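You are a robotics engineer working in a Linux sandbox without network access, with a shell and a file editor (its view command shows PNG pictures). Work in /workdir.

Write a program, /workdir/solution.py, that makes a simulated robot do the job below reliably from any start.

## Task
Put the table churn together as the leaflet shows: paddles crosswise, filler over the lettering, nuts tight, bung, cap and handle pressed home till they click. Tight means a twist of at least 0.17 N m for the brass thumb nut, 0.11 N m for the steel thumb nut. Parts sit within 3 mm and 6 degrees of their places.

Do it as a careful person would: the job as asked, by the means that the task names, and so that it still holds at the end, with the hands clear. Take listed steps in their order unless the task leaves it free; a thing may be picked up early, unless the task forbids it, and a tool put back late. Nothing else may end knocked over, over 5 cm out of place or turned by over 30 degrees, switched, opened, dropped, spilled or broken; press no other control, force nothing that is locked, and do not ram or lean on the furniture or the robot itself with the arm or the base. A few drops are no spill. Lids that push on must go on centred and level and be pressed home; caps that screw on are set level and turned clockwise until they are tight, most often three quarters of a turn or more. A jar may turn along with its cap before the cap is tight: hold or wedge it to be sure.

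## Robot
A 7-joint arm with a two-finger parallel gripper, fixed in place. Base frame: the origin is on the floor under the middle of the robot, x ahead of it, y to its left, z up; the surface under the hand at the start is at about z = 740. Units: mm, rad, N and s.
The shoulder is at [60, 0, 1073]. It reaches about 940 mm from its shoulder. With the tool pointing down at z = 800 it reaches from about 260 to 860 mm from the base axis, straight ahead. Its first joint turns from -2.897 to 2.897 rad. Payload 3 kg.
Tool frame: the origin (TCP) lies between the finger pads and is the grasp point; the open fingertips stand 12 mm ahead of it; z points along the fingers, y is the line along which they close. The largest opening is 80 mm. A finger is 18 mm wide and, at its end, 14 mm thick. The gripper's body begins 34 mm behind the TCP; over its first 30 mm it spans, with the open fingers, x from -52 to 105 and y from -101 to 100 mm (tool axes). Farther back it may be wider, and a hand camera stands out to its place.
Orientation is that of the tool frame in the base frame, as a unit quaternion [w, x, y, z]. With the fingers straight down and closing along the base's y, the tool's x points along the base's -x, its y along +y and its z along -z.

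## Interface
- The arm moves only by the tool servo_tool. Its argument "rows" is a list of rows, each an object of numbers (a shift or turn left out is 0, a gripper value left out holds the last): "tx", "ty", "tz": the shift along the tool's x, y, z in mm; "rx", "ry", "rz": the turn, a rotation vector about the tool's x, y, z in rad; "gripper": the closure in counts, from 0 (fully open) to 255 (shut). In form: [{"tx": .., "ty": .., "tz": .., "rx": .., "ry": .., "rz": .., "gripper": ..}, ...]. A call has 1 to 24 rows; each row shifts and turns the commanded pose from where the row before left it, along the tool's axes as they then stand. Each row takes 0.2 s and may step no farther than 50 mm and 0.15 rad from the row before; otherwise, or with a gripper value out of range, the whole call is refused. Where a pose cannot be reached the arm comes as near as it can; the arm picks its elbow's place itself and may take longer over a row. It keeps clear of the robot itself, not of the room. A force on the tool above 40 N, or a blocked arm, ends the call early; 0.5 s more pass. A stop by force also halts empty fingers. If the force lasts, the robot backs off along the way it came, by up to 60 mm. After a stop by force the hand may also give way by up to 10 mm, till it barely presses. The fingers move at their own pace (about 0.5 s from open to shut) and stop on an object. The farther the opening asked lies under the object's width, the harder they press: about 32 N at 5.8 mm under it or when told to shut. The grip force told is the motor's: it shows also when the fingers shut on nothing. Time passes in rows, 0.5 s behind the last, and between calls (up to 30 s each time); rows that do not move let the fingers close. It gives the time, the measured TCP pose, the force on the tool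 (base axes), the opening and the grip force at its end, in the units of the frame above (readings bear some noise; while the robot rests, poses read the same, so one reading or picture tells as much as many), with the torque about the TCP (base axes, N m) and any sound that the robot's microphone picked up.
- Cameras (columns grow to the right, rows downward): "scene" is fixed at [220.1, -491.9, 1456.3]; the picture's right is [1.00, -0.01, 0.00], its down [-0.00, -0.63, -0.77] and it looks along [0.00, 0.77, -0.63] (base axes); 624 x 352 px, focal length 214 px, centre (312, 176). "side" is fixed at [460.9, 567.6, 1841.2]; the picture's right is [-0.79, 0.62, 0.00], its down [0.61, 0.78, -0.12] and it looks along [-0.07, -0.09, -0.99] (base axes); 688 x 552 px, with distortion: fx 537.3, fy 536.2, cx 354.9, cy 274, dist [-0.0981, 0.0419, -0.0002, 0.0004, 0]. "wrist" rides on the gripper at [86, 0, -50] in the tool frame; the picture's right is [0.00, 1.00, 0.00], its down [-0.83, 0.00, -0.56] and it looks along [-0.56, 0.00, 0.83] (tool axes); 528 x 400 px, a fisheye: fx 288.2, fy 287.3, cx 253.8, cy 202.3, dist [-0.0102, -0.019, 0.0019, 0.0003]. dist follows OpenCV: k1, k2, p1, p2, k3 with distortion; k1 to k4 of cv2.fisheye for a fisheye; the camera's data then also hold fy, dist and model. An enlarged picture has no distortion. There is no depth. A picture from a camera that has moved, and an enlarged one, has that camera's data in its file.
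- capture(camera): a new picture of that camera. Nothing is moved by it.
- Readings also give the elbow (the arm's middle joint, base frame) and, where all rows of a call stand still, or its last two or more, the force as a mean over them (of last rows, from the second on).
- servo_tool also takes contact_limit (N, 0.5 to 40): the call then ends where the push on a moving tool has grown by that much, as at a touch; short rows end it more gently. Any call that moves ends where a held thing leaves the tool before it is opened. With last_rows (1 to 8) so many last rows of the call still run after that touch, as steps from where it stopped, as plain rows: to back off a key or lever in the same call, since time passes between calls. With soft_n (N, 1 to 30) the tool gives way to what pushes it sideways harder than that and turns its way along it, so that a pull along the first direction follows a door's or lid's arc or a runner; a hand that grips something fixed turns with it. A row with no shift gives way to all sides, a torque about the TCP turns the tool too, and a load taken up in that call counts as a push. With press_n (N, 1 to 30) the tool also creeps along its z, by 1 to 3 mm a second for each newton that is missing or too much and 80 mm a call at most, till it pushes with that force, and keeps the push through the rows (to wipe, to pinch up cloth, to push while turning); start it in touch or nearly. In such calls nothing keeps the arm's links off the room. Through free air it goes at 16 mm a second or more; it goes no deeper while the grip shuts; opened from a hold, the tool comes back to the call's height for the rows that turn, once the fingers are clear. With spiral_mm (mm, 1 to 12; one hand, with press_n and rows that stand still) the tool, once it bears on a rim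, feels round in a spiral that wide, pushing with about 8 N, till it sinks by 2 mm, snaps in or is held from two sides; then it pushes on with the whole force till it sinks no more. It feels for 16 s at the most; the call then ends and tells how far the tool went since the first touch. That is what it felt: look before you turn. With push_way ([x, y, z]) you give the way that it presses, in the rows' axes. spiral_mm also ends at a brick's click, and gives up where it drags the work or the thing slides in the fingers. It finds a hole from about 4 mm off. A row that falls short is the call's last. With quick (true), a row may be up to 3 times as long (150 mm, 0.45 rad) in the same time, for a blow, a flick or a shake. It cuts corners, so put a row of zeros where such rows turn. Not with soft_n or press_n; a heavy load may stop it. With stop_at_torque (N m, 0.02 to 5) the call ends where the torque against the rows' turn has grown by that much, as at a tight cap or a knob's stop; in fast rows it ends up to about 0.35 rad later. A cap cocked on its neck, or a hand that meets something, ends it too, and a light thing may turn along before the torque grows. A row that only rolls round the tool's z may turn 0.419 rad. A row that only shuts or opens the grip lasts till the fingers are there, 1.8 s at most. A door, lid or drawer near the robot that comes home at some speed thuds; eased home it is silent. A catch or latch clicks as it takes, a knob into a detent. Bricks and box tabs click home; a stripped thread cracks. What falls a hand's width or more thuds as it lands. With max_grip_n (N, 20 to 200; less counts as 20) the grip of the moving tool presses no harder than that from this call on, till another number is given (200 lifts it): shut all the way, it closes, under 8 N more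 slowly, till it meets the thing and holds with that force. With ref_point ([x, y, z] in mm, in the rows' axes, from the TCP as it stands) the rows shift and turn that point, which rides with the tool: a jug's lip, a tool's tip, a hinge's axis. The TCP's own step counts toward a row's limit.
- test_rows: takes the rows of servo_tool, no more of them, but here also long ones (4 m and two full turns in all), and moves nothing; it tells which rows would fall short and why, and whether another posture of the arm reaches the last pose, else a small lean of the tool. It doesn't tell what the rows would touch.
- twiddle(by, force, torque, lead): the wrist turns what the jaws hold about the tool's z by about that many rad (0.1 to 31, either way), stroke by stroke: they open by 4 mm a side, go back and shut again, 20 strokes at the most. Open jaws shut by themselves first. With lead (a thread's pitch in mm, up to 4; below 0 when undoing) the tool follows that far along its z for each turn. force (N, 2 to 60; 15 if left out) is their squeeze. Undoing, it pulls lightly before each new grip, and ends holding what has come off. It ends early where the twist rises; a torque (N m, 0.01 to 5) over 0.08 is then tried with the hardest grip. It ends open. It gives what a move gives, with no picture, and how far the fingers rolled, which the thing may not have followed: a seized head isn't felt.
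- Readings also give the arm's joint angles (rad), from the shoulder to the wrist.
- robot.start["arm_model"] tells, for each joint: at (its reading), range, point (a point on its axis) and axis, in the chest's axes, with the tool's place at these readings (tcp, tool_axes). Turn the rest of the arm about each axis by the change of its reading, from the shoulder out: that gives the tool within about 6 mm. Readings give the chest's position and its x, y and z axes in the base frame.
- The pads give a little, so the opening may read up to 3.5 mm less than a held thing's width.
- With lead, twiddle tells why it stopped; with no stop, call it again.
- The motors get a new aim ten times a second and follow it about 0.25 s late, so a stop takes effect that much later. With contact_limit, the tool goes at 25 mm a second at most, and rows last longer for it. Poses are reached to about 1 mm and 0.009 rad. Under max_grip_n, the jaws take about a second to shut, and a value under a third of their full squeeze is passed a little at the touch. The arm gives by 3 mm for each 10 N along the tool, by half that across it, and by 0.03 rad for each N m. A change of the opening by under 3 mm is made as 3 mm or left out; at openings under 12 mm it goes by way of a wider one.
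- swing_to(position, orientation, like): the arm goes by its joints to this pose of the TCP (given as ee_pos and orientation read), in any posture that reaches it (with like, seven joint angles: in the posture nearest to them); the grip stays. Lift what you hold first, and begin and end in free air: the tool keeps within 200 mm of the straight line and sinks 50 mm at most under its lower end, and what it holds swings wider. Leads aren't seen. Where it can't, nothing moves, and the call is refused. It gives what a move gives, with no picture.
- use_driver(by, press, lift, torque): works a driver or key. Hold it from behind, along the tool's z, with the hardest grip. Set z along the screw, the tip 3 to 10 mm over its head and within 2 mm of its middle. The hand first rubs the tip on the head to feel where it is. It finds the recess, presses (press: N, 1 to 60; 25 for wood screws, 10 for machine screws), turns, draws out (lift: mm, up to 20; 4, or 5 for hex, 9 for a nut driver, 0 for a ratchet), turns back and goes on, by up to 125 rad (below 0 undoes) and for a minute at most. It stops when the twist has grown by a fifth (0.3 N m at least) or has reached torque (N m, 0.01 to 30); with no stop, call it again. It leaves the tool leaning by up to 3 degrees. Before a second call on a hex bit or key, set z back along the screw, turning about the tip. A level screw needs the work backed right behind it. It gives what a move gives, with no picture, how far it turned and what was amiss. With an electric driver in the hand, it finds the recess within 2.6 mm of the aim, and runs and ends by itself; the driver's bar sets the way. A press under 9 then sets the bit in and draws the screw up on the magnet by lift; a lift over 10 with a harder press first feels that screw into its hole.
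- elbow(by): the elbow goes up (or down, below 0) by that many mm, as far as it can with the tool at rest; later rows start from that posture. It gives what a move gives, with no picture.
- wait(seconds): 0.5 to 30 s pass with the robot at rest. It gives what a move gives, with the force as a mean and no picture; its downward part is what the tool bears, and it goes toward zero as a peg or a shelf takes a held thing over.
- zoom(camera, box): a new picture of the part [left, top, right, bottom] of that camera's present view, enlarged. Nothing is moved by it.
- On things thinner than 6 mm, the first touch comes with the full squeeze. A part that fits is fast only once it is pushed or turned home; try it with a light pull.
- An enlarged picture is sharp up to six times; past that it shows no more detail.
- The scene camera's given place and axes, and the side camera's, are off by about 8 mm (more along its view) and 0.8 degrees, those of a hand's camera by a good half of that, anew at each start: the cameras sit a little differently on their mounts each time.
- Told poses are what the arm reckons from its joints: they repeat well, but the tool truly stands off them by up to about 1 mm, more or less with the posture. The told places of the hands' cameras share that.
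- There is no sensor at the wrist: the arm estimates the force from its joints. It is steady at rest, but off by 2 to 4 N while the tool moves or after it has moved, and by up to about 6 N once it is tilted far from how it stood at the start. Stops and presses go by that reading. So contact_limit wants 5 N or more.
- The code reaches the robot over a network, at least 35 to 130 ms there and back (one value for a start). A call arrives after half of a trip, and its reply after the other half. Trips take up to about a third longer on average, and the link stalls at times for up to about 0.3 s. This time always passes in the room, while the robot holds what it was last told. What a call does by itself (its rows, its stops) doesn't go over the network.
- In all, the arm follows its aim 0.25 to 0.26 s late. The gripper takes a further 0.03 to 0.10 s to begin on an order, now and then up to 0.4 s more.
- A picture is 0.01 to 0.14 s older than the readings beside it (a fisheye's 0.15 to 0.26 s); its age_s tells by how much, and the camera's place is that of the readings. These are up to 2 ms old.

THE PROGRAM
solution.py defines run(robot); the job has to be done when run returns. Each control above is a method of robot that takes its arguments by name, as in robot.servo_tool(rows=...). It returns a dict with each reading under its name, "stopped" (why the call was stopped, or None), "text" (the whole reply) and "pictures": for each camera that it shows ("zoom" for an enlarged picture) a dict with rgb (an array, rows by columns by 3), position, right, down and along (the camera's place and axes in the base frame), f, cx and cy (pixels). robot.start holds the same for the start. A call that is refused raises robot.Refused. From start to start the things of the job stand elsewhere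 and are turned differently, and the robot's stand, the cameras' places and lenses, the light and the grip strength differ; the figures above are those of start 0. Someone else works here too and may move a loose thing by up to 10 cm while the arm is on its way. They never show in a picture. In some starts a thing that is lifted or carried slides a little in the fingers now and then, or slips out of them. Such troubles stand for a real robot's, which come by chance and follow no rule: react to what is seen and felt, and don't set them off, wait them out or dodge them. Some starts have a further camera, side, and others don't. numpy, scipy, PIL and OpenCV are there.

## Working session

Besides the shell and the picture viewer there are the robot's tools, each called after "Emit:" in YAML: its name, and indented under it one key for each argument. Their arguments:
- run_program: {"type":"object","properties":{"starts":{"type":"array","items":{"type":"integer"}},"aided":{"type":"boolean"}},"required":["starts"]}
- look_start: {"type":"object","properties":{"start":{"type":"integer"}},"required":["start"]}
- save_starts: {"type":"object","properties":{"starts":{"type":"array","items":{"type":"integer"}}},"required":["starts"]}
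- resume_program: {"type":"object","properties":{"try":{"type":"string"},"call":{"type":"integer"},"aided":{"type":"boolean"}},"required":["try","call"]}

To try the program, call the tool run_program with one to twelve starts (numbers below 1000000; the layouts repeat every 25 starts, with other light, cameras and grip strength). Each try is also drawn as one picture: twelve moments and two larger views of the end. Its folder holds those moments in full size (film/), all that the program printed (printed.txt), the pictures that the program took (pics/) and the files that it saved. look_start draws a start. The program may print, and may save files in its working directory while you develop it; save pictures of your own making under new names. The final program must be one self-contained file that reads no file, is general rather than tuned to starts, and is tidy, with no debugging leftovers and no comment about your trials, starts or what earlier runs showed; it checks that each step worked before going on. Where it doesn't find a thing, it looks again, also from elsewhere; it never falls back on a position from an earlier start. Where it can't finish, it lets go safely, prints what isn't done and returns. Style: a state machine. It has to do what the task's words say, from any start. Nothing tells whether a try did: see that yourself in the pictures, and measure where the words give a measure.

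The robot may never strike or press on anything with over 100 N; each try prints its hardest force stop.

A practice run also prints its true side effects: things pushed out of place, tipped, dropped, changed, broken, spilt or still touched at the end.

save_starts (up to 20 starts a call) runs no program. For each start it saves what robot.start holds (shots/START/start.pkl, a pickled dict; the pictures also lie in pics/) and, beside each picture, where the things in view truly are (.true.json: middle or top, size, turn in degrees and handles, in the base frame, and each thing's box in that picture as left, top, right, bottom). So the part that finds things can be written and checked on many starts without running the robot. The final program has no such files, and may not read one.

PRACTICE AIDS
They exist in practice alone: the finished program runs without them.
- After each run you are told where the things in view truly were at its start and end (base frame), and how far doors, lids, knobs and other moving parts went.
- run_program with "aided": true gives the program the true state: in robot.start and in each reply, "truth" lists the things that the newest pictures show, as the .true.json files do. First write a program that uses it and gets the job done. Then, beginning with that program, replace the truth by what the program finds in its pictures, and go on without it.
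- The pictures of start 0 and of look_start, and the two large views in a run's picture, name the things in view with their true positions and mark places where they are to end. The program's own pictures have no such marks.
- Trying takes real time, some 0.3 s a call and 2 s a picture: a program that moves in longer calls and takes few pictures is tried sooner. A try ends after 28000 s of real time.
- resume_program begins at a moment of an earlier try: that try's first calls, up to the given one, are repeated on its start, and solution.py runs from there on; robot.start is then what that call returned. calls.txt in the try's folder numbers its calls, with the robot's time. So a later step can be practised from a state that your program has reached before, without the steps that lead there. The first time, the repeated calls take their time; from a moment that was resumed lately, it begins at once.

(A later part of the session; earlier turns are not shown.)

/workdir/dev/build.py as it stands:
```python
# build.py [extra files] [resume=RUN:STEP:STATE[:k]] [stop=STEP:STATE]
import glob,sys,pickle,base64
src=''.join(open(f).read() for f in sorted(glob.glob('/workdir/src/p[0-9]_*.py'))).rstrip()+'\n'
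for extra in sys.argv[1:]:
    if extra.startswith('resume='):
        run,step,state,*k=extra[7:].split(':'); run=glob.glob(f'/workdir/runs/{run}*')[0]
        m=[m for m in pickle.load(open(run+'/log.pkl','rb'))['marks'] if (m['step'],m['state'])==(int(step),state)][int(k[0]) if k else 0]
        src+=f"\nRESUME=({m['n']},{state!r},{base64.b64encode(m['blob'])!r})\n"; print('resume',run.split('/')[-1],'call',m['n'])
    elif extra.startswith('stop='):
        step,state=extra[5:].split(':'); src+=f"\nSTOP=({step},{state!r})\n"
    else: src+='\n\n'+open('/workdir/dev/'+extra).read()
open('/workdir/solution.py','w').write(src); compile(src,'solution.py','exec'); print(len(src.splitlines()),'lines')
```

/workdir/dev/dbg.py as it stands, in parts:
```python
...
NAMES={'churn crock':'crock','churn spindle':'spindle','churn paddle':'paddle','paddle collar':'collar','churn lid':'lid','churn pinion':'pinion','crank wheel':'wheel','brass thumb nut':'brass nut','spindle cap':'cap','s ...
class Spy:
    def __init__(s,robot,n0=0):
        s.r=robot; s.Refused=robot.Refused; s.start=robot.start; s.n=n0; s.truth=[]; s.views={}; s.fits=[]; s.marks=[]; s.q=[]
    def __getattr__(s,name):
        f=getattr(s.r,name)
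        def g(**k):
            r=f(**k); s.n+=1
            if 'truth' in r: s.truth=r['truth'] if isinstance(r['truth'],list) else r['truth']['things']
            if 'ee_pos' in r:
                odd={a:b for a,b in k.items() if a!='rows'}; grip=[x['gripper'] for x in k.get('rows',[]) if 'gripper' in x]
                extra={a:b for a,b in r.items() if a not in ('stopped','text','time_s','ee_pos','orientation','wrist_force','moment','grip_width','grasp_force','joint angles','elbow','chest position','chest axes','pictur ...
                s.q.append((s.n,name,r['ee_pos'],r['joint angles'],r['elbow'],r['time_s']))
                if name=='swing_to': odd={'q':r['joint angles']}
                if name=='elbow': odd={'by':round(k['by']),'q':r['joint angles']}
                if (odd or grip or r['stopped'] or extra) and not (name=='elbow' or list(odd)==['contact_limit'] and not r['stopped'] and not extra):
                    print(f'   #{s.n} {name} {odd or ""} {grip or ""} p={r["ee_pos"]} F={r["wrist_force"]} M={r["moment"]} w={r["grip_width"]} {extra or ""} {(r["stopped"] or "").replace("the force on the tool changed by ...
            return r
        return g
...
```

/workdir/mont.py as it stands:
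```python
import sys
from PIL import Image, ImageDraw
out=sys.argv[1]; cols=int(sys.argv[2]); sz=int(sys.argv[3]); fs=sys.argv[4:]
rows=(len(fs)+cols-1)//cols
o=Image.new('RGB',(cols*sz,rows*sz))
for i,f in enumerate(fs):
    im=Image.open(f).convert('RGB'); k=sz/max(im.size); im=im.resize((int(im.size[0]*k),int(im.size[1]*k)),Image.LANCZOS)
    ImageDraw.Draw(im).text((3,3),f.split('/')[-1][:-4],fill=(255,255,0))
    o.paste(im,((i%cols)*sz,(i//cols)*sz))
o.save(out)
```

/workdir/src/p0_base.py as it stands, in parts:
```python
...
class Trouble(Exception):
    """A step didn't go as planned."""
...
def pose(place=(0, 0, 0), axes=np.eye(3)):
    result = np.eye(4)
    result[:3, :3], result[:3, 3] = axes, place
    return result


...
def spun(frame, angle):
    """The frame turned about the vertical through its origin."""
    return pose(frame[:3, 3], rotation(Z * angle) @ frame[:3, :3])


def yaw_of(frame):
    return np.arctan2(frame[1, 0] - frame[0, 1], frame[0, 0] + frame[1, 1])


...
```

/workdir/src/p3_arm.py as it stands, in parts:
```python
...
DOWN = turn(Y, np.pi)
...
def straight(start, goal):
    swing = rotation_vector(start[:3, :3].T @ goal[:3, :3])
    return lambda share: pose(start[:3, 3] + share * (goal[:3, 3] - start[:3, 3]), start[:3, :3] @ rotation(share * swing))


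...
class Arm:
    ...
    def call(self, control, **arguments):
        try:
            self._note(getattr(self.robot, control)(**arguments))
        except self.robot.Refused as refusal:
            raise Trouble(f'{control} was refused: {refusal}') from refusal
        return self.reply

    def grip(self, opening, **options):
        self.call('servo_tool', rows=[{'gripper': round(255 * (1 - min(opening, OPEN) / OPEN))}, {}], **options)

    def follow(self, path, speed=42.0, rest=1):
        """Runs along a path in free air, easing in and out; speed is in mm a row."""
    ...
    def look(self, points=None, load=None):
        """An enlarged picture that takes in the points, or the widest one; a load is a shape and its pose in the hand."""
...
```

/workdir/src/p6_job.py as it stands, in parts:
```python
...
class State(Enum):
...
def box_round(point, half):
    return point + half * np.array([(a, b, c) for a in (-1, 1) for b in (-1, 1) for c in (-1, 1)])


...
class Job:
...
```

Emit:
resume_program:
  try: "017_start0"
  call: 353
  aided: true

```text
start 0: the program ran to its end; ended at 726 s after 5 calls; force stops 0; side effects: none; picture: runs/019_start0/film.png
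truly, at the start (base frame, mm): churn crock middle [515.0, 509.0, 804.0], turned 175.0 degrees; churn spindle middle [382.0, 635.0, 821.0], turned -47.0 degrees; churn paddle middle [330.0, 786.0, 752.0], turned -46.0 degrees; churn paddle middle [176.0, 628.0, 752.0], turned 133.0 degrees; paddle collar middle [449.0, 331.0, 747.0], turned 157.0 degrees; churn lid middle [674.0, 219.0, 767.0], turned 151.0 degrees; churn pinion middle [321.0, 610.0, 750.0], turned 135.0 degrees; crank wheel middle [510.0, 284.0, 760.0], turned -122.0 degrees; brass thumb nut middle [329.0, 537.0, 747.0], turned -165.0 degrees; brass thumb nut middle [419.0, 373.0, 747.0], turned 63.0 degrees; spindle cap middle [255.0, 510.0, 748.0], turned -86.0 degrees; steel thumb nut middle [651.0, 56.0, 746.0], turned -98.0 degrees; crank handle middle [770.0, 379.0, 750.0], turned 174.0 degrees; filler bung middle [253.0, 424.0, 752.0], turned -74.0 degrees
truly, at the end (base frame, mm): churn crock middle [509.0, 527.0, 804.0], turned 157.0 degrees; churn spindle middle [509.0, 527.0, 824.0], turned -128.0 degrees; churn paddle middle [509.0, 527.0, 782.0], turned 52.0 degrees; churn lid middle [509.0, 529.0, 867.0], turned 157.0 degrees; churn pinion middle [321.0, 610.0, 750.0], turned 135.0 degrees; crank wheel middle [510.0, 284.0, 760.0], turned -122.0 degrees; brass thumb nut middle [329.0, 537.0, 747.0], turned -165.0 degrees; brass thumb nut middle [437.0, 558.0, 864.0], turned -67.0 degrees; spindle cap middle [255.0, 510.0, 748.0], turned -86.0 degrees; steel thumb nut middle [651.0, 56.0, 746.0], turned -98.0 degrees; crank handle middle [770.0, 379.0, 750.0], turned 174.0 degrees; filler bung middle [253.0, 424.0, 752.0], turned -74.0 degrees; spindle holder middle [385.0,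 637.0, 749.0], turned -62.0 degrees; table churn leaflet middle [714.0, 647.0, 873.0], turned -45.0 degrees
== secure [first brass nut] call 353
   #354 servo_tool {'press_n': 8, 'spiral_mm': 3}  p=[435.2, 516.0, 875.2] F=[-0.5, 0.0, -0.2] M=[0.02, 0.08, 0.04] w=22.0 {'the tool went since the first touch': [-2.5, -1.3, -9.8]} stopped in row 3: it sank and bears again, or is held from two sides; the commanded pose is now the measured one
spiral {'time_s': 683.5, 'joint angles': [1.08, 0.527, -0.152, 1.864, 0.133, 0.77, 0.948]}
[('churn crock', [515.0, 509.0, 804.0], 175.0), ('brass thumb nut', [438.0, 516.0, 865.0], -17.0)]
   #357 twiddle {'by': 12.6, 'force': 15, 'torque': 0.25, 'lead': 0.05}  p=[436.9, 516.1, 871.4] F=[0.4, 0.5, 0.1] M=[-0.05, -0.01, -0.12] w=0.0 {'fingers rolled': 7.505, 'strokes': 3} the grip shut on nothing
c {'time_s': 725.6, 'joint angles': [0.684, 0.55, 0.272, 1.854, -0.182, 0.777, -0.773]}
[('churn crock', [509.0, 527.0, 804.0], 157.0), ('brass thumb nut', [437.0, 558.0, 864.0], -67.0)]
first brass nut: end
== recover [first brass nut] call 358
```

```bash
cd /workdir/dev; cat > x4.py <<'E'
def screw_test(self):
    arm=self.arm; nut=self.part
    def show(tag,pic=False):
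        if pic: arm.look(box_round(arm.tool[:3,3],30))
        print(tag,arm.reply['time_s'],round(np.degrees(yaw_of(arm.tool@DOWN)),1),arm.reply['ee_pos'],arm.reply['wrist_force'],arm.reply['moment'],arm.opening,arm.reply.get('fingers rolled'),[ (t['centre'],t['yaw']) for t in SPY.truth if pic and t['name'] in('brass thumb nut','churn crock') and t['centre'][2]>780])
    arm.call('servo_tool',rows=[{}]*3,press_n=8,spiral_mm=3); show('spiral')
    base=pose((437.0,516.0,875.2),arm.tool[:3,:3])
    arm.grip(31)
    for i in range(26):
        arm.follow(straight(arm.tool,spun(base,1.0)),rest=2); show('back')
        if i%2 or i>16:
            arm.call('twiddle',by=2.0,force=15,torque=0.25,lead=0.05); show('tw',i%4==1 or i>16)
            if arm.reply['stopped']: break
        else:
            arm.grip(0); show('shut')
            arm.call('servo_tool',rows=[{'rz':0.2}]*10+[{}]*2,stop_at_torque=0.2); show('own')
            arm.grip(31)
    arm.follow(straight(arm.tool,spun(base,0.1)),rest=2); show('back',True)
    arm.grip(0); show('shut')
    for i in range(10):
        arm.call('servo_tool',rows=[{'rz':0.02},{},{},{}]); show('step',i%3==0)
    raise Trouble('end')
Job.screw=screw_test
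E
python3 - <<'E'
s=open('/workdir/dev/dbg.py').read()
s=s.replace("if (odd or grip or r['stopped'] or extra) and not (","if (r['stopped'] or not QUIET) and (odd or grip or r['stopped'] or extra) and not (").replace("class Spy:","QUIET=False\nclass Spy:")
open('/workdir/dev/dbg.py','w').write(s)
E
echo "QUIET=True" >> x4.py; python3 build.py dbg.py x4.py resume=017:5:secure stop=5:recover
```

```text
resume 017_start0 call 353
1780 lines
```

Emit:
resume_program:
  try: "017_start0"
  call: 353
  aided: true

```text
start 0: the program ran to its end; ended at 999 s after 102 calls; force stops 0; side effects: churn nut2 is still touched; picture: runs/020_start0/film.png
truly, at the start (base frame, mm): churn crock middle [515.0, 509.0, 804.0], turned 175.0 degrees; churn spindle middle [382.0, 635.0, 821.0], turned -47.0 degrees; churn paddle middle [330.0, 786.0, 752.0], turned -46.0 degrees; churn paddle middle [176.0, 628.0, 752.0], turned 133.0 degrees; paddle collar middle [449.0, 331.0, 747.0], turned 157.0 degrees; churn lid middle [674.0, 219.0, 767.0], turned 151.0 degrees; churn pinion middle [321.0, 610.0, 750.0], turned 135.0 degrees; crank wheel middle [510.0, 284.0, 760.0], turned -122.0 degrees; brass thumb nut middle [329.0, 537.0, 747.0], turned -165.0 degrees; brass thumb nut middle [419.0, 373.0, 747.0], turned 63.0 degrees; spindle cap middle [255.0, 510.0, 748.0], turned -86.0 degrees; steel thumb nut middle [651.0, 56.0, 746.0], turned -98.0 degrees; crank handle middle [770.0, 379.0, 750.0], turned 174.0 degrees; filler bung middle [253.0, 424.0, 752.0], turned -74.0 degrees
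truly, at the end (base frame, mm): churn crock middle [515.0, 508.0, 804.0], turned 174.0 degrees; churn spindle middle [515.0, 508.0, 824.0], turned -111.0 degrees; churn paddle middle [515.0, 508.0, 782.0], turned 69.0 degrees; churn lid middle [514.0, 508.0, 869.0], turned 174.0 degrees; churn pinion middle [321.0, 610.0, 750.0], turned 135.0 degrees; crank wheel middle [510.0, 284.0, 760.0], turned -122.0 degrees; brass thumb nut middle [329.0, 537.0, 747.0], turned -165.0 degrees; brass thumb nut middle [437.0, 515.0, 859.0], turned -157.0 degrees; spindle cap middle [255.0, 510.0, 748.0], turned -86.0 degrees; steel thumb nut middle [651.0, 56.0, 746.0], turned -98.0 degrees; crank handle middle [770.0, 379.0, 750.0], turned 174.0 degrees; filler bung middle [253.0, 424.0, 752.0], turned -74.0 degrees; spindle holder middle [385.0, 637.0, 749.0], turned -62.0 degrees; table churn leaflet middle [714.0, 647.0, 873.0], turned -45.0 degrees
.0, -0.23, 0.08] 34.5 2.007 [([515.0, 508.0, 804.0], 174.0), ([437.0, 516.0, 859.0], -65.0)]
back 929.0 52.0 [436.7, 516.5, 875.2] [1.0, -0.1, -1.1] [0.0, 0.13, 0.07] 34.5 None []
tw 937.6 -62.6 [436.5, 515.9, 875.2] [-0.1, 0.6, -2.1] [-0.09, -0.17, 0.08] 33.9 2.007 [([515.0, 508.0, 804.0], 174.0), ([437.0, 516.0, 859.0], -135.0)]
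back 942.3 51.8 [436.5, 515.4, 875.5] [0.0, -0.4, -0.4] [0.01, 0.19, -0.06] 33.9 None []
tw 951.9 -62.6 [436.5, 516.1, 875.4] [0.7, -0.1, -0.6] [-0.06, -0.01, 0.05] 33.9 2.007 [([515.0, 508.0, 804.0], 174.0), ([437.0, 516.0, 859.0], -137.0)]
back 956.6 51.7 [436.5, 515.9, 875.0] [0.1, -0.6, -0.5] [0.0, -0.06, -0.16] 33.9 None []
tw 965.9 -62.6 [437.0, 515.3, 875.1] [0.2, -0.5, 0.4] [-0.08, -0.12, 0.08] 34.8 2.007 [([515.0, 508.0, 804.0], 174.0), ([437.0, 516.0, 859.0], -141.0)]
back 970.6 51.7 [437.6, 515.6, 874.7] [0.1, -1.0, -0.2] [0.05, 0.1, -0.02] 34.8 None []
tw 980.2 -62.8 [437.1, 515.4, 874.9] [2.3, 0.7, -1.3] [0.02, 0.22, 0.07] 34.8 2.007 [([515.0, 508.0, 804.0], 174.0), ([437.0, 515.0, 859.0], -146.0)]
back 983.5 0.2 [436.9, 515.5, 875.1] [0.5, -0.1, 0.4] [-0.05, -0.05, -0.09] 34.8 None [([515.0, 508.0, 804.0], 174.0), ([437.0, 515.0, 859.0], -146.0)]
shut 984.8 0.2 [436.8, 515.5, 875.1] [0.5, -0.6, 0.2] [-0.03, -0.02, -0.08] 21.5 None []
step 986.2 -0.7 [436.8, 515.5, 875.1] [0.5, -0.5, -0.4] [-0.05, 0.01, 0.0] 21.5 None [([515.0, 508.0, 804.0], 174.0), ([437.0, 515.0, 859.0], -147.0)]
step 987.7 -1.9 [436.8, 515.5, 875.1] [-0.2, -0.4, -0.9] [-0.05, -0.2, 0.07] 21.5 None []
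step 989.1 -3.1 [436.8, 515.5, 875.1] [-0.5, -1.1, -1.2] [-0.01, -0.17, 0.05] 21.5 None []
step 990.5 -4.3 [436.9, 515.5, 875.1] [-0.6, 0.0, -0.1] [-0.07, -0.08, 0.04] 21.5 None [([515.0, 508.0, 804.0], 174.0), ([437.0, 515.0, 859.0], -150.0)]
step 992.0 -5.5 [436.9, 515.5, 875.1] [-1.0, -0.3, -1.4] [-0.14, -0.25, -0.01] 21.5 None []
step 993.4 -6.5 [436.9, 515.5, 875.1] [0.0, -0.7, -1.6] [0.0, -0.03, 0.06] 21.5 None []
step 994.8 -7.6 [436.9, 515.5, 875.1] [0.1, 0.3, -1.7] [-0.05, 0.03, 0.05] 21.5 None [([515.0, 508.0, 804.0], 174.0), ([437.0, 515.0, 859.0], -154.0)]
step 996.2 -8.8 [436.9, 515.5, 875.1] [0.3, 0.7, -2.6] [-0.06, 0.05, 0.12] 21.5 None []
step 997.6 -9.8 [436.9, 515.5, 875.1] [-0.2, 0.6, -0.7] [-0.13, -0.11, 0.04] 21.5 None []
step 999.0 -11.1 [436.9, 515.5, 875.0] [1.1, 0.9, 0.7] [-0.09, -0.02, 0.07] 21.5 None [([515.0, 508.0, 804.0], 174.0), ([437.0, 515.0, 859.0], -157.0)]
first brass nut: end
== recover [first brass nut] call 455
```

```bash
cd /workdir/runs/020_start0; cut -c1-260 printed.txt
```

```text
== secure [first brass nut] call 353
   #354 servo_tool {'press_n': 8, 'spiral_mm': 3}  p=[435.4, 516.1, 875.2] F=[0.8, 0.0, 0.4] M=[0.11, 0.27, 0.09] w=22.0 {'the tool went since the first touch': [-2.4, -1.2, -9.8]} stopped in row 3: it sank and bears again, or is held from two sides; the comma
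spiral 683.6 -5.4 [435.4, 516.1, 875.2] [0.8, 0.0, 0.4] [0.11, 0.27, 0.09] 22.0 None []
back 687.8 51.7 [437.1, 516.3, 875.0] [1.2, 0.8, 0.5] [-0.01, 0.14, 0.03] 31.0 None []
shut 689.0 51.7 [437.1, 516.3, 875.0] [1.2, 0.9, 0.5] [-0.02, 0.13, 0.03] 22.0 None []
own 692.8 -62.9 [437.2, 515.8, 874.6] [-0.1, 1.1, -0.1] [-0.14, 0.03, 0.07] 22.0 None []
back 698.4 52.0 [437.3, 515.9, 875.0] [-0.1, 0.3, -1.6] [-0.16, -0.03, -0.02] 31.0 None []
tw 706.0 -62.6 [437.1, 516.0, 874.6] [0.8, -0.7, -1.9] [-0.04, 0.15, 0.12] 34.8 2.007 [([515.0, 509.0, 804.0], 175.0), ([438.0, 516.0, 864.0], 116.0)]
back 710.7 51.7 [437.2, 516.3, 875.3] [0.2, 0.0, -0.5] [0.05, 0.23, 0.0] 34.8 None []
shut 711.9 51.7 [437.2, 516.3, 875.3] [0.2, 0.0, -0.5] [0.08, 0.25, 0.0] 21.8 None []
own 715.7 -62.7 [437.1, 516.1, 874.9] [0.4, -0.2, -3.0] [-0.02, 0.04, 0.11] 21.8 None []
back 721.4 51.8 [437.2, 516.6, 875.2] [0.8, 0.4, 1.1] [-0.14, 0.14, -0.08] 31.6 None []
tw 729.2 -62.8 [437.2, 515.9, 875.0] [0.2, 0.7, -0.3] [-0.15, 0.05, -0.09] 35.1 2.007 []
back 733.8 52.2 [436.9, 515.4, 875.4] [-0.4, -0.1, -1.5] [0.11, 0.01, -0.08] 35.1 None []
shut 735.0 52.1 [436.7, 515.5, 875.4] [-1.2, 0.0, -2.2] [0.09, -0.04, -0.09] 22.0 None []
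   #371 servo_tool {'stop_at_torque': 0.2}  p=[436.6, 515.7, 875.3] F=[0.5, 0.6, -1.2] M=[-0.2, 0.03, -0.03] w=22.0  stopped in row 4: the torque grew by the amount asked; the commanded pose is now the measured one
own 736.6 22.7 [436.6, 515.7, 875.3] [0.5, 0.6, -1.2] [-0.2, 0.03, -0.03] 22.0 None []
back 740.2 51.8 [436.8, 515.8, 875.6] [1.0, -0.6, -0.9] [-0.03, 0.05, 0.18] 31.0 None []
tw 747.7 -62.9 [437.0, 516.2, 875.2] [0.2, -0.5, 0.5] [-0.05, 0.09, -0.01] 35.4 2.007 [([515.0, 509.0, 804.0], 175.0), ([438.0, 516.0, 863.0], 100.0)]
back 752.4 51.7 [437.5, 516.3, 875.3] [0.8, -0.9, -0.5] [0.05, 0.25, -0.09] 35.4 None []
shut 753.6 51.7 [437.4, 516.4, 875.3] [0.6, -0.9, -0.5] [0.05, 0.24, -0.08] 22.0 None []
   #378 servo_tool {'stop_at_torque': 0.2}  p=[437.5, 516.0, 875.1] F=[-0.7, 0.4, 0.0] M=[0.0, -0.03, 0.05] w=22.0  stopped in row 4: the torque grew by the amount asked; the commanded pose is now the measured one
own 755.0 21.7 [437.5, 516.0, 875.1] [-0.7, 0.4, 0.0] [0.0, -0.03, 0.05] 22.0 None []
back 758.5 52.0 [437.3, 516.1, 875.0] [0.3, -0.1, -1.4] [-0.09, 0.03, 0.02] 31.0 None []
tw 766.1 -62.7 [437.2, 515.5, 874.7] [1.6, -1.0, -1.6] [-0.01, 0.11, 0.04] 35.4 2.007 []
back 770.7 52.0 [437.8, 515.0, 874.8] [0.6, 0.3, -0.9] [-0.2, 0.09, -0.06] 35.4 None []
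shut 771.9 52.0 [437.5, 515.3, 874.8] [-0.7, 0.2, -1.1] [-0.07, 0.16, -0.03] 21.8 None []
   #384 servo_tool {'stop_at_torque': 0.2}  p=[437.4, 515.2, 874.7] F=[-0.2, 0.5, -1.5] M=[-0.01, -0.08, 0.07] w=21.8  stopped in row 4: the torque grew by the amount asked; the commanded pose is now the measured one
own 773.2 28.0 [437.4, 515.2, 874.7] [-0.2, 0.5, -1.5] [-0.01, -0.08, 0.07] 21.8 None []
back 776.4 52.0 [436.6, 516.3, 875.4] [-0.5, -1.3, -1.1] [-0.01, -0.17, -0.07] 30.7 None []
tw 783.9 -62.7 [436.9, 516.2, 875.3] [-0.7, 1.4, -1.0] [-0.26, 0.0, 0.04] 34.8 2.007 [([515.0, 508.0, 804.0], 175.0), ([438.0, 516.0, 863.0], 178.0)]
back 788.6 52.0 [437.0, 516.5, 875.4] [-0.3, 0.2, -2.4] [0.04, -0.1, 0.07] 34.8 None []
shut 789.8 51.8 [437.1, 516.5, 875.5] [-0.4, 0.4, -2.5] [-0.07, -0.08, 0.06] 21.5 None []
own 792.7 -62.7 [437.0, 516.0, 875.4] [-0.7, -1.7, -1.1] [0.18, -0.22, -0.17] 21.5 None []
back 798.5 52.0 [437.0, 516.2, 875.6] [-0.5, -0.3, -1.4] [0.07, -0.06, 0.12] 31.6 None []
tw 806.3 -62.5 [436.9, 516.1, 875.3] [-0.1, 1.2, -1.2] [-0.01, 0.06, 0.08] 35.1 2.007 []
back 810.9 52.0 [436.7, 516.1, 875.1] [-0.2, -0.9, -1.1] [-0.07, -0.15, 0.01] 35.1 None []
shut 812.1 52.0 [436.7, 516.0, 875.0] [-0.3, -0.6, -1.4] [-0.12, -0.17, 0.0] 22.0 None []
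own 817.0 -62.7 [436.8, 516.0, 875.0] [0.2, -0.5, 0.0] [0.08, -0.04, 0.03] 22.0 None []
back 823.6 52.0 [436.8, 516.0, 875.5] [0.7, -1.3, -2.8] [0.1, 0.22, -0.01] 31.0 None []
tw 831.0 -62.9 [436.9, 515.7, 875.0] [0.5, 0.1, 0.3] [0.14, 0.29, 0.04] 34.8 2.007 [([515.0, 508.0, 804.0], 175.0), ([438.0, 516.0, 861.0], 79.0)]
back 835.8 52.0 [436.4, 516.2, 875.3] [0.0, 0.5, 0.1] [-0.07, 0.01, -0.08] 34.8 None []
shut 836.9 51.8 [436.6, 516.1, 875.4] [1.3, -1.1, 0.1] [0.06, 0.0, -0.11] 21.5 None []
   #404 servo_tool {'stop_at_torque': 0.2}  p=[436.7, 516.1, 875.1] F=[1.8, -1.1, -0.8] M=[0.1, 0.3, 0.04] w=21.5  stopped in row 7: the torque grew by the amount asked; the commanded pose is now the measured one
own 839.8 -14.4 [436.7, 516.1, 875.1] [1.8, -1.1, -0.8] [0.1, 0.3, 0.04] 21.5 None []
back 844.4 51.7 [436.8, 515.8, 875.8] [0.5, -1.2, -1.6] [0.21, 0.15, -0.09] 31.3 None []
tw 851.8 -63.1 [436.7, 516.3, 875.1] [0.6, 1.2, -1.4] [-0.18, 0.03, -0.12] 34.8 2.007 []
back 856.4 52.0 [436.5, 516.8, 875.1] [-0.2, -1.9, 1.1] [0.29, 0.01, 0.09] 34.8 None []
shut 857.6 52.0 [437.2, 516.8, 875.1] [-1.6, -0.4, 0.0] [0.12, 0.01, 0.09] 21.5 None []
own 861.0 -62.8 [436.9, 515.8, 874.9] [-1.6, 0.9, -1.2] [-0.15, -0.36, 0.04] 21.5 None []
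back 866.8 52.1 [437.4, 516.2, 874.8] [1.3, -0.4, -0.3] [0.09, 0.14, 0.09] 31.3 None []
tw 874.6 -62.4 [437.0, 515.6, 875.1] [-0.1, 0.2, -0.2] [0.14, -0.1, 0.13] 34.8 2.007 [([515.0, 508.0, 804.0], 174.0), ([437.0, 516.0, 860.0], 30.0)]
back 879.3 51.8 [437.0, 515.7, 875.5] [-0.5, -1.4, -2.6] [0.16, -0.09, 0.02] 34.8 None []
tw 887.1 -62.7 [436.5, 516.1, 875.3] [1.5, -0.4, -1.7] [-0.1, 0.06, -0.12] 34.8 2.007 [([515.0, 508.0, 804.0], 174.0), ([437.0, 516.0, 860.0], -86.0)]
back 891.8 51.7 [436.8, 516.1, 875.4] [0.2, -0.5, -0.5] [0.26, 0.16, 0.14] 34.8 None []
tw 899.3 -62.9 [436.7, 515.9, 875.0] [-0.7, 1.1, -1.0] [-0.16, 0.0, 0.09] 34.8 2.007 [([515.0, 508.0, 804.0], 174.0), ([437.0, 516.0, 859.0], 159.0)]
back 904.0 52.0 [436.7, 515.8, 875.4] [2.1, -0.4, 0.9] [0.01, 0.22, -0.01] 34.8 None []
tw 911.8 -62.6 [436.5, 516.1, 875.1] [-0.1, 0.1, 0.6] [0.02, 0.07, 0.15] 34.8 2.007 [([515.0, 508.0, 804.0], 174.0), ([437.0, 516.0, 859.0], 45.0)]
back 916.5 51.8 [436.5, 515.5, 875.0] [1.0, -0.6, -0.1] [-0.07, 0.24, -0.05] 34.8 None []
tw 924.2 -62.9 [436.5, 516.2, 874.8] [-1.2, -1.5, -1.3] [0.0, -0.23, 0.08] 34.5 2.007 [([515.0, 508.0, 804.0], 174.0), ([437.0, 516.0, 859.0], -65.0)]
back 929.0 52.0 [436.7, 516.5, 875.2] [1.0, -0.1, -1.1] [0.0, 0.13, 0.07] 34.5 None []
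tw 937.6 -62.6 [436.5, 515.9, 875.2] [-0.1, 0.6, -2.1] [-0.09, -0.17, 0.08] 33.9 2.007 [([515.0, 508.0, 804.0], 174.0), ([437.0, 516.0, 859.0], -135.0)]
back 942.3 51.8 [436.5, 515.4, 875.5] [0.0, -0.4, -0.4] [0.01, 0.19, -0.06] 33.9 None []
tw 951.9 -62.6 [436.5, 516.1, 875.4] [0.7, -0.1, -0.6] [-0.06, -0.01, 0.05] 33.9 2.007 [([515.0, 508.0, 804.0], 174.0), ([437.0, 516.0, 859.0], -137.0)]
back 956.6 51.7 [436.5, 515.9, 875.0] [0.1, -0.6, -0.5] [0.0, -0.06, -0.16] 33.9 None []
tw 965.9 -62.6 [437.0, 515.3, 875.1] [0.2, -0.5, 0.4] [-0.08, -0.12, 0.08] 34.8 2.007 [([515.0, 508.0, 804.0], 174.0), ([437.0, 516.0, 859.0], -141.0)]
back 970.6 51.7 [437.6, 515.6, 874.7] [0.1, -1.0, -0.2] [0.05, 0.1, -0.02] 34.8 None []
tw 980.2 -62.8 [437.1, 515.4, 874.9] [2.3, 0.7, -1.3] [0.02, 0.22, 0.07] 34.8 2.007 [([515.0, 508.0, 804.0], 174.0), ([437.0, 515.0, 859.0], -146.0)]
back 983.5 0.2 [436.9, 515.5, 875.1] [0.5, -0.1, 0.4] [-0.05, -0.05, -0.09] 34.8 None [([515.0, 508.0, 804.0], 174.0), ([437.0, 515.0, 859.0], -146.0)]
shut 984.8 0.2 [436.8, 515.5, 875.1] [0.5, -0.6, 0.2] [-0.03, -0.02, -0.08] 21.5 None []
step 986.2 -0.7 [436.8, 515.5, 875.1] [0.5, -0.5, -0.4] [-0.05, 0.01, 0.0] 21.5 None [([515.0, 508.0, 804.0], 174.0), ([437.0, 515.0, 859.0], -147.0)]
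step 987.7 -1.9 [436.8, 515.5, 875.1] [-0.2, -0.4, -0.9] [-0.05, -0.2, 0.07] 21.5 None []
step 989.1 -3.1 [436.8, 515.5, 875.1] [-0.5, -1.1, -1.2] [-0.01, -0.17, 0.05] 21.5 None []
step 990.5 -4.3 [436.9, 515.5, 875.1] [-0.6, 0.0, -0.1] [-0.07, -0.08, 0.04] 21.5 None [([515.0, 508.0, 804.0], 174.0), ([437.0, 515.0, 859.0], -150.0)]
step 992.0 -5.5 [436.9, 515.5, 875.1] [-1.0, -0.3, -1.4] [-0.14, -0.25, -0.01] 21.5 None []
step 993.4 -6.5 [436.9, 515.5, 875.1] [0.0, -0.7, -1.6] [0.0, -0.03, 0.06] 21.5 None []
step 994.8 -7.6 [436.9, 515.5, 875.1] [0.1, 0.3, -1.7] [-0.05, 0.03, 0.05] 21.5 None [([515.0, 508.0, 804.0], 174.0), ([437.0, 515.0, 859.0], -154.0)]
step 996.2 -8.8 [436.9, 515.5, 875.1] [0.3, 0.7, -2.6] [-0.06, 0.05, 0.12] 21.5 None []
step 997.6 -9.8 [436.9, 515.5, 875.1] [-0.2, 0.6, -0.7] [-0.13, -0.11, 0.04] 21.5 None []
step 999.0 -11.1 [436.9, 515.5, 875.0] [1.1, 0.9, 0.7] [-0.09, -0.02, 0.07] 21.5 None [([515.0, 508.0, 804.0], 174.0), ([437.0, 515.0, 859.0], -157.0)]
first brass nut: end
== recover [first brass nut] call 455
```

```bash
cd /workdir/runs/020_start0; ls pics | grep zoom.png | wc -l; python3 ../../mont.py /workdir/pics/m.png 4 400 $(ls pics/*zoom.png | sed -n '5p;7p;9p;10p;11p;13p;15p;18p')
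```

```text
18
```

View /workdir/pics/m.png

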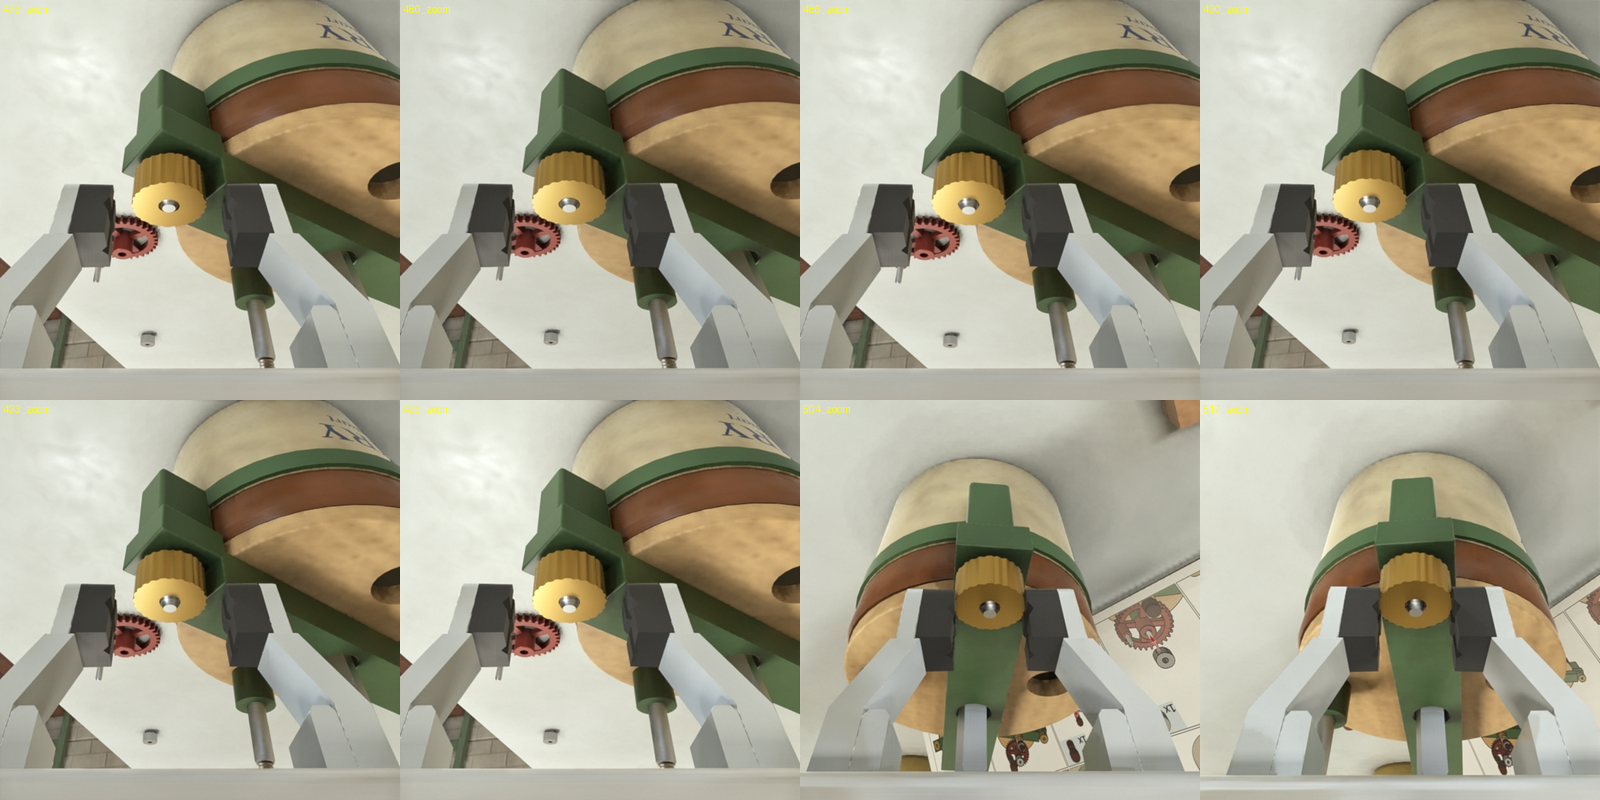

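```bash
cd /workdir/dev; cat > x5.py <<'E'
def probe(self):
    arm=self.arm; arm.call('wait',seconds=0.5)
    def show(tag,pic=False):
        if pic: SPY.capture(camera='wrist')
        print(tag,round(np.degrees(yaw_of(arm.tool@DOWN)),1),arm.reply['wrist_force'],arm.reply['moment'],arm.opening,arm.reply.get('fingers rolled'),[ (t['centre'],t['yaw'],t['tilt']) for t in SPY.truth if pic and t['name'] in('brass thumb nut','churn crock','churn lid') and t['centre'][2]>780])
    base=pose((436.9,515.5,875.0),arm.tool[:3,:3])
    for force,torque in ((25,0.2),(40,0.2),(60,0.3)):
        arm.grip(31); arm.follow(straight(arm.tool,spun(base,0.5)),rest=2)
        arm.call('twiddle',by=0.6,force=force,torque=torque,lead=0.05); show(f'tw{force}',True)
    arm.grip(31); arm.follow(straight(arm.tool,spun(base,0.7)),rest=2); arm.grip(0)
    for i in range(24):
        arm.call('servo_tool',rows=[{'rz':0.04},{},{},{}]); show('step',i%3==2)
    return State.END
Job.recover=probe
QUIET=True
E
python3 build.py dbg.py x5.py resume=020:5:recover
```

```text
resume 020_start0 call 455
1769 lines
```

Emit:
resume_program:
  try: "020_start0"
  call: 455
  aided: true

```text
start 0: the program ran to its end; ended at 1081 s after 48 calls; force stops 0; side effects: churn nut2 is still touched; picture: runs/021_start0/film.png
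truly, at the start (base frame, mm): churn crock middle [515.0, 509.0, 804.0], turned 175.0 degrees; churn spindle middle [382.0, 635.0, 821.0], turned -47.0 degrees; churn paddle middle [330.0, 786.0, 752.0], turned -46.0 degrees; churn paddle middle [176.0, 628.0, 752.0], turned 133.0 degrees; paddle collar middle [449.0, 331.0, 747.0], turned 157.0 degrees; churn lid middle [674.0, 219.0, 767.0], turned 151.0 degrees; churn pinion middle [321.0, 610.0, 750.0], turned 135.0 degrees; crank wheel middle [510.0, 284.0, 760.0], turned -122.0 degrees; brass thumb nut middle [329.0, 537.0, 747.0], turned -165.0 degrees; brass thumb nut middle [419.0, 373.0, 747.0], turned 63.0 degrees; spindle cap middle [255.0, 510.0, 748.0], turned -86.0 degrees; steel thumb nut middle [651.0, 56.0, 746.0], turned -98.0 degrees; crank handle middle [770.0, 379.0, 750.0], turned 174.0 degrees; filler bung middle [253.0, 424.0, 752.0], turned -74.0 degrees
truly, at the end (base frame, mm): churn crock middle [515.0, 508.0, 804.0], turned 174.0 degrees; churn spindle middle [515.0, 508.0, 824.0], turned -111.0 degrees; churn paddle middle [515.0, 508.0, 782.0], turned 69.0 degrees; churn lid middle [514.0, 508.0, 869.0], turned 174.0 degrees; churn pinion middle [321.0, 610.0, 750.0], turned 135.0 degrees; crank wheel middle [510.0, 284.0, 760.0], turned -122.0 degrees; brass thumb nut middle [329.0, 537.0, 747.0], turned -165.0 degrees; brass thumb nut middle [437.0, 516.0, 859.0], turned 174.0 degrees; spindle cap middle [255.0, 510.0, 748.0], turned -86.0 degrees; steel thumb nut middle [651.0, 56.0, 746.0], turned -98.0 degrees; crank handle middle [770.0, 379.0, 750.0], turned 174.0 degrees; filler bung middle [253.0, 424.0, 752.0], turned -74.0 degrees; spindle holder middle [385.0,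 637.0, 749.0], turned -62.0 degrees; table churn leaflet middle [714.0, 647.0, 873.0], turned -45.0 degrees
} the twist at the wrist rose to the torque asked for
tw60 12.2 [1.8, -0.1, 0.2] [-0.09, 0.15, -0.11] 34.5 0.035 [([515.0, 508.0, 804.0], 174.0, 0), ([514.0, 508.0, 869.0], 174.0, 2), ([437.0, 516.0, 859.0], -162.0, 0)]
step 27.0 [1.4, -1.8, 0.9] [0.16, 0.15, 0.06] 21.5 None []
step 24.6 [1.4, -0.2, 0.1] [0.09, 0.16, 0.14] 21.5 None []
step 22.5 [1.3, -1.5, -2.0] [0.32, 0.05, 0.13] 21.5 None [([515.0, 508.0, 804.0], 174.0, 0), ([514.0, 508.0, 869.0], 174.0, 2), ([437.0, 516.0, 859.0], -163.0, 0)]
step 20.0 [0.8, 1.5, -1.9] [-0.01, -0.03, -0.06] 21.5 None []
step 17.8 [0.3, 0.4, -1.3] [-0.02, -0.05, 0.06] 21.2 None []
step 15.4 [1.7, -0.1, -0.8] [0.0, 0.15, 0.17] 21.2 None [([515.0, 508.0, 804.0], 174.0, 0), ([514.0, 508.0, 869.0], 174.0, 2), ([437.0, 516.0, 859.0], -164.0, 0)]
step 13.2 [2.0, -0.2, -0.8] [0.07, 0.24, 0.06] 21.2 None []
step 11.0 [0.3, 1.1, -0.8] [-0.03, 0.0, 0.15] 21.5 None []
step 8.7 [0.7, 0.9, -0.6] [0.02, 0.1, 0.22] 21.5 None [([515.0, 508.0, 804.0], 174.0, 0), ([514.0, 508.0, 869.0], 174.0, 2), ([437.0, 516.0, 859.0], -167.0, 0)]
step 6.3 [-1.3, 0.3, 0.4] [0.04, -0.1, 0.1] 21.5 None []
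step 4.0 [0.9, -0.1, -1.3] [0.03, 0.08, 0.16] 21.5 None []
step 2.1 [0.3, 0.5, -0.5] [-0.07, -0.05, 0.11] 21.5 None [([515.0, 508.0, 804.0], 174.0, 0), ([514.0, 508.0, 869.0], 174.0, 2), ([437.0, 516.0, 859.0], -171.0, 0)]
step -0.5 [1.3, -1.4, 0.5] [0.32, 0.11, 0.02] 21.5 None []
step -2.7 [-0.3, 0.2, -0.6] [-0.09, -0.23, -0.05] 21.5 None []
step -5.2 [-1.2, 0.1, -0.3] [-0.12, -0.02, -0.02] 21.5 None [([515.0, 508.0, 804.0], 174.0, 0), ([514.0, 508.0, 869.0], 174.0, 2), ([437.0, 516.0, 859.0], -175.0, 0)]
step -7.5 [1.2, -0.7, -1.2] [-0.03, 0.05, 0.06] 21.8 None []
step -9.8 [1.2, -0.8, -1.2] [-0.05, 0.02, 0.05] 21.8 None []
step -12.1 [1.5, 0.0, -1.1] [-0.13, 0.16, 0.15] 21.8 None [([515.0, 508.0, 804.0], 174.0, 0), ([514.0, 508.0, 869.0], 174.0, 2), ([437.0, 516.0, 859.0], -178.0, 0)]
step -14.5 [1.1, -0.7, -2.4] [-0.11, 0.15, 0.18] 21.8 None []
step -16.6 [0.1, 1.0, -1.6] [-0.28, 0.02, 0.15] 21.8 None []
step -18.9 [0.4, -0.9, -0.7] [-0.03, -0.08, 0.15] 21.8 None [([515.0, 508.0, 804.0], 174.0, 0), ([514.0, 508.0, 869.0], 174.0, 2), ([437.0, 516.0, 859.0], 177.0, 0)]
step -20.9 [1.4, -0.8, -1.0] [0.08, 0.17, 0.14] 21.8 None []
step -23.4 [-0.1, 0.9, -0.3] [-0.02, 0.07, 0.03] 21.8 None []
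step -25.5 [1.9, -0.2, -1.9] [-0.04, 0.1, 0.05] 21.5 None [([515.0, 508.0, 804.0], 174.0, 0), ([514.0, 508.0, 869.0], 174.0, 2), ([437.0, 516.0, 859.0], 174.0, 0)]
```

```bash
cd /workdir/runs/021_start0; head -8 printed.txt | cut -c1-360
```

```text
== recover [first brass nut] call 455
   #459 twiddle {'by': 0.6, 'force': 25, 'torque': 0.2, 'lead': 0.05}  p=[436.9, 515.6, 875.4] F=[1.7, 0.6, -2.0] M=[-0.18, 0.14, 0.01] w=33.9 {'fingers rolled': 0.035, 'strokes': 2} the twist at the wrist rose to the torque asked for
tw25 8.4 [1.7, 0.6, -2.0] [-0.18, 0.14, 0.01] 33.9 0.035 [([515.0, 508.0, 804.0], 174.0, 0), ([514.0, 509.0, 869.0], 174.0, 2), ([437.0, 516.0, 859.0], -158.0, 0)]
   #463 twiddle {'by': 0.6, 'force': 40, 'torque': 0.2, 'lead': 0.05}  p=[437.1, 515.6, 875.0] F=[-0.1, 1.0, -0.6] M=[-0.11, -0.01, 0.15] w=34.5 {'fingers rolled': 0.017, 'strokes': 2} the twist at the wrist rose to the torque asked for
tw40 13.7 [-0.1, 1.0, -0.6] [-0.11, -0.01, 0.15] 34.5 0.017 [([515.0, 508.0, 804.0], 174.0, 0), ([514.0, 508.0, 869.0], 174.0, 2), ([437.0, 516.0, 859.0], -162.0, 0)]
   #467 twiddle {'by': 0.6, 'force': 60, 'torque': 0.3, 'lead': 0.05}  p=[437.1, 515.5, 875.0] F=[1.8, -0.1, 0.2] M=[-0.09, 0.15, -0.11] w=34.5 {'fingers rolled': 0.035, 'strokes': 2} the twist at the wrist rose to the torque asked for
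tw60 12.2 [1.8, -0.1, 0.2] [-0.09, 0.15, -0.11] 34.5 0.035 [([515.0, 508.0, 804.0], 174.0, 0), ([514.0, 508.0, 869.0], 174.0, 2), ([437.0, 516.0, 859.0], -162.0, 0)]
step 27.0 [1.4, -1.8, 0.9] [0.16, 0.15, 0.06] 21.5 None []
```

```bash
cd /workdir/dev; grep -n " 92[0-9]\." ../runs/020_start0/calls.txt; cat > x5.py <<'E'
def probe(self):
    arm=self.arm; arm.call('wait',seconds=0.5)
    def show(tag,pic=False):
        if pic: SPY.capture(camera='wrist')
        print(tag,round(np.degrees(yaw_of(arm.tool@DOWN)),1),arm.reply['ee_pos'][2],arm.reply.get('fingers rolled'),arm.reply.get('strokes'),[ (t['centre'],t['yaw'],t['tilt']) for t in SPY.truth if pic and t['name'] in('brass thumb nut','churn crock','churn lid') and t['centre'][2]>780],arm.reply['stopped'])
    base=pose((436.9,515.7,875.0),arm.tool[:3,:3]); base=spun(base,-0.09-yaw_of(base@DOWN))
    for force,torque in ((25,0.06),(25,0.1),(25,0.14),(25,0.18),(25,0.18),(25,0.22),(25,0.26),(25,0.3),(25,0.35),(25,0.4),(25,0.5),(25,0.7)):
        arm.follow(straight(arm.tool,spun(base,1.0)),rest=2)
        arm.call('twiddle',by=2.0,force=force,torque=torque,lead=0.05); show(f'tw{force} {torque}',True)
    return State.END
Job.recover=probe
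class Mute(Spy): pass
QUIET=None
E
sed -i "s/if (r\['stopped'\] or not QUIET) and/if QUIET is not None and (r['stopped'] or not QUIET) and/" dbg.py
python3 build.py dbg.py x5.py resume=020:5:recover
```

```text
425:425 924.2 s twiddle
426:426 924.3 s zoom
427:427 929.0 s servo_tool
resume 020_start0 call 455
1767 lines
```

Emit:
resume_program:
  try: "020_start0"
  call: 426
  aided: true

```text
start 0: the program ran to its end; ended at 1094 s after 37 calls; force stops 0; side effects: none; picture: runs/022_start0/film.png
truly, at the start (base frame, mm): churn crock middle [515.0, 509.0, 804.0], turned 175.0 degrees; churn spindle middle [382.0, 635.0, 821.0], turned -47.0 degrees; churn paddle middle [330.0, 786.0, 752.0], turned -46.0 degrees; churn paddle middle [176.0, 628.0, 752.0], turned 133.0 degrees; paddle collar middle [449.0, 331.0, 747.0], turned 157.0 degrees; churn lid middle [674.0, 219.0, 767.0], turned 151.0 degrees; churn pinion middle [321.0, 610.0, 750.0], turned 135.0 degrees; crank wheel middle [510.0, 284.0, 760.0], turned -122.0 degrees; brass thumb nut middle [329.0, 537.0, 747.0], turned -165.0 degrees; brass thumb nut middle [419.0, 373.0, 747.0], turned 63.0 degrees; spindle cap middle [255.0, 510.0, 748.0], turned -86.0 degrees; steel thumb nut middle [651.0, 56.0, 746.0], turned -98.0 degrees; crank handle middle [770.0, 379.0, 750.0], turned 174.0 degrees; filler bung middle [253.0, 424.0, 752.0], turned -74.0 degrees
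truly, at the end (base frame, mm): churn crock middle [515.0, 507.0, 804.0], turned 174.0 degrees; churn spindle middle [515.0, 507.0, 824.0], turned -111.0 degrees; churn paddle middle [515.0, 507.0, 782.0], turned 69.0 degrees; churn lid middle [514.0, 508.0, 869.0], turned 174.0 degrees; churn pinion middle [321.0, 610.0, 750.0], turned 135.0 degrees; crank wheel middle [510.0, 284.0, 760.0], turned -122.0 degrees; brass thumb nut middle [329.0, 537.0, 747.0], turned -165.0 degrees; brass thumb nut middle [438.0, 515.0, 859.0], turned -177.0 degrees; spindle cap middle [255.0, 510.0, 748.0], turned -86.0 degrees; steel thumb nut middle [651.0, 56.0, 746.0], turned -98.0 degrees; crank handle middle [770.0, 379.0, 750.0], turned 174.0 degrees; filler bung middle [253.0, 424.0, 752.0], turned -74.0 degrees; spindle holder middle [385.0, 637.0, 749.0], turned -62.0 degrees; table churn leaflet middle [714.0, 647.0, 873.0], turned -45.0 degrees
== recover [first brass nut] call 455
tw25 0.06 39.5 874.8 0.559 2 [([515.0, 508.0, 804.0], 174.0, 0), ([514.0, 509.0, 868.0], 174.0, 1), ([437.0, 515.0, 859.0], -110.0, 0)] the twist at the wrist rose to the torque asked for
tw25 0.1 49.0 874.9 0.035 2 [([515.0, 508.0, 804.0], 174.0, 0), ([514.0, 509.0, 868.0], 174.0, 1), ([437.0, 515.0, 859.0], -113.0, 0)] the twist at the wrist rose to the torque asked for
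tw25 0.14 18.4 874.8 0.419 2 [([515.0, 508.0, 804.0], 174.0, 0), ([514.0, 509.0, 868.0], 174.0, 2), ([437.0, 515.0, 859.0], -132.0, 0)] the twist at the wrist rose to the torque asked for
tw25 0.18 43.4 875.1 0.035 2 [([515.0, 508.0, 804.0], 174.0, 0), ([514.0, 508.0, 868.0], 174.0, 2), ([437.0, 515.0, 859.0], -134.0, 0)] the twist at the wrist rose to the torque asked for
tw25 0.18 43.7 875.3 0.035 2 [([515.0, 508.0, 804.0], 174.0, 0), ([515.0, 508.0, 868.0], 174.0, 2), ([438.0, 515.0, 859.0], -134.0, 0)] the twist at the wrist rose to the torque asked for
tw25 0.22 41.7 875.5 0.035 2 [([515.0, 507.0, 804.0], 174.0, 0), ([514.0, 508.0, 868.0], 174.0, 2), ([437.0, 515.0, 859.0], -136.0, 0)] the twist at the wrist rose to the torque asked for
tw25 0.26 4.7 874.9 0.698 2 [([515.0, 507.0, 804.0], 174.0, 0), ([514.0, 508.0, 868.0], 174.0, 2), ([437.0, 515.0, 859.0], -140.0, 0)] the twist at the wrist rose to the torque asked for
tw25 0.3 -62.3 875.1 2.007 2 [([515.0, 507.0, 804.0], 174.0, 0), ([514.0, 508.0, 869.0], 174.0, 2), ([437.0, 515.0, 859.0], -162.0, 0)] None
tw25 0.35 -62.3 874.9 2.007 2 [([515.0, 507.0, 804.0], 174.0, 0), ([514.0, 508.0, 869.0], 174.0, 2), ([438.0, 515.0, 859.0], -166.0, 0)] None
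tw25 0.4 -62.7 875.3 2.007 2 [([515.0, 507.0, 804.0], 174.0, 0), ([515.0, 508.0, 869.0], 174.0, 2), ([438.0, 515.0, 859.0], -170.0, 0)] None
tw25 0.5 -62.3 874.9 2.007 2 [([515.0, 507.0, 804.0], 174.0, 0), ([515.0, 508.0, 869.0], 174.0, 2), ([438.0, 515.0, 859.0], -173.0, 0)] None
tw25 0.7 -62.4 875.0 2.007 2 [([515.0, 507.0, 804.0], 174.0, 0), ([514.0, 508.0, 869.0], 174.0, 2), ([438.0, 515.0, 859.0], -177.0, 0)] None
```

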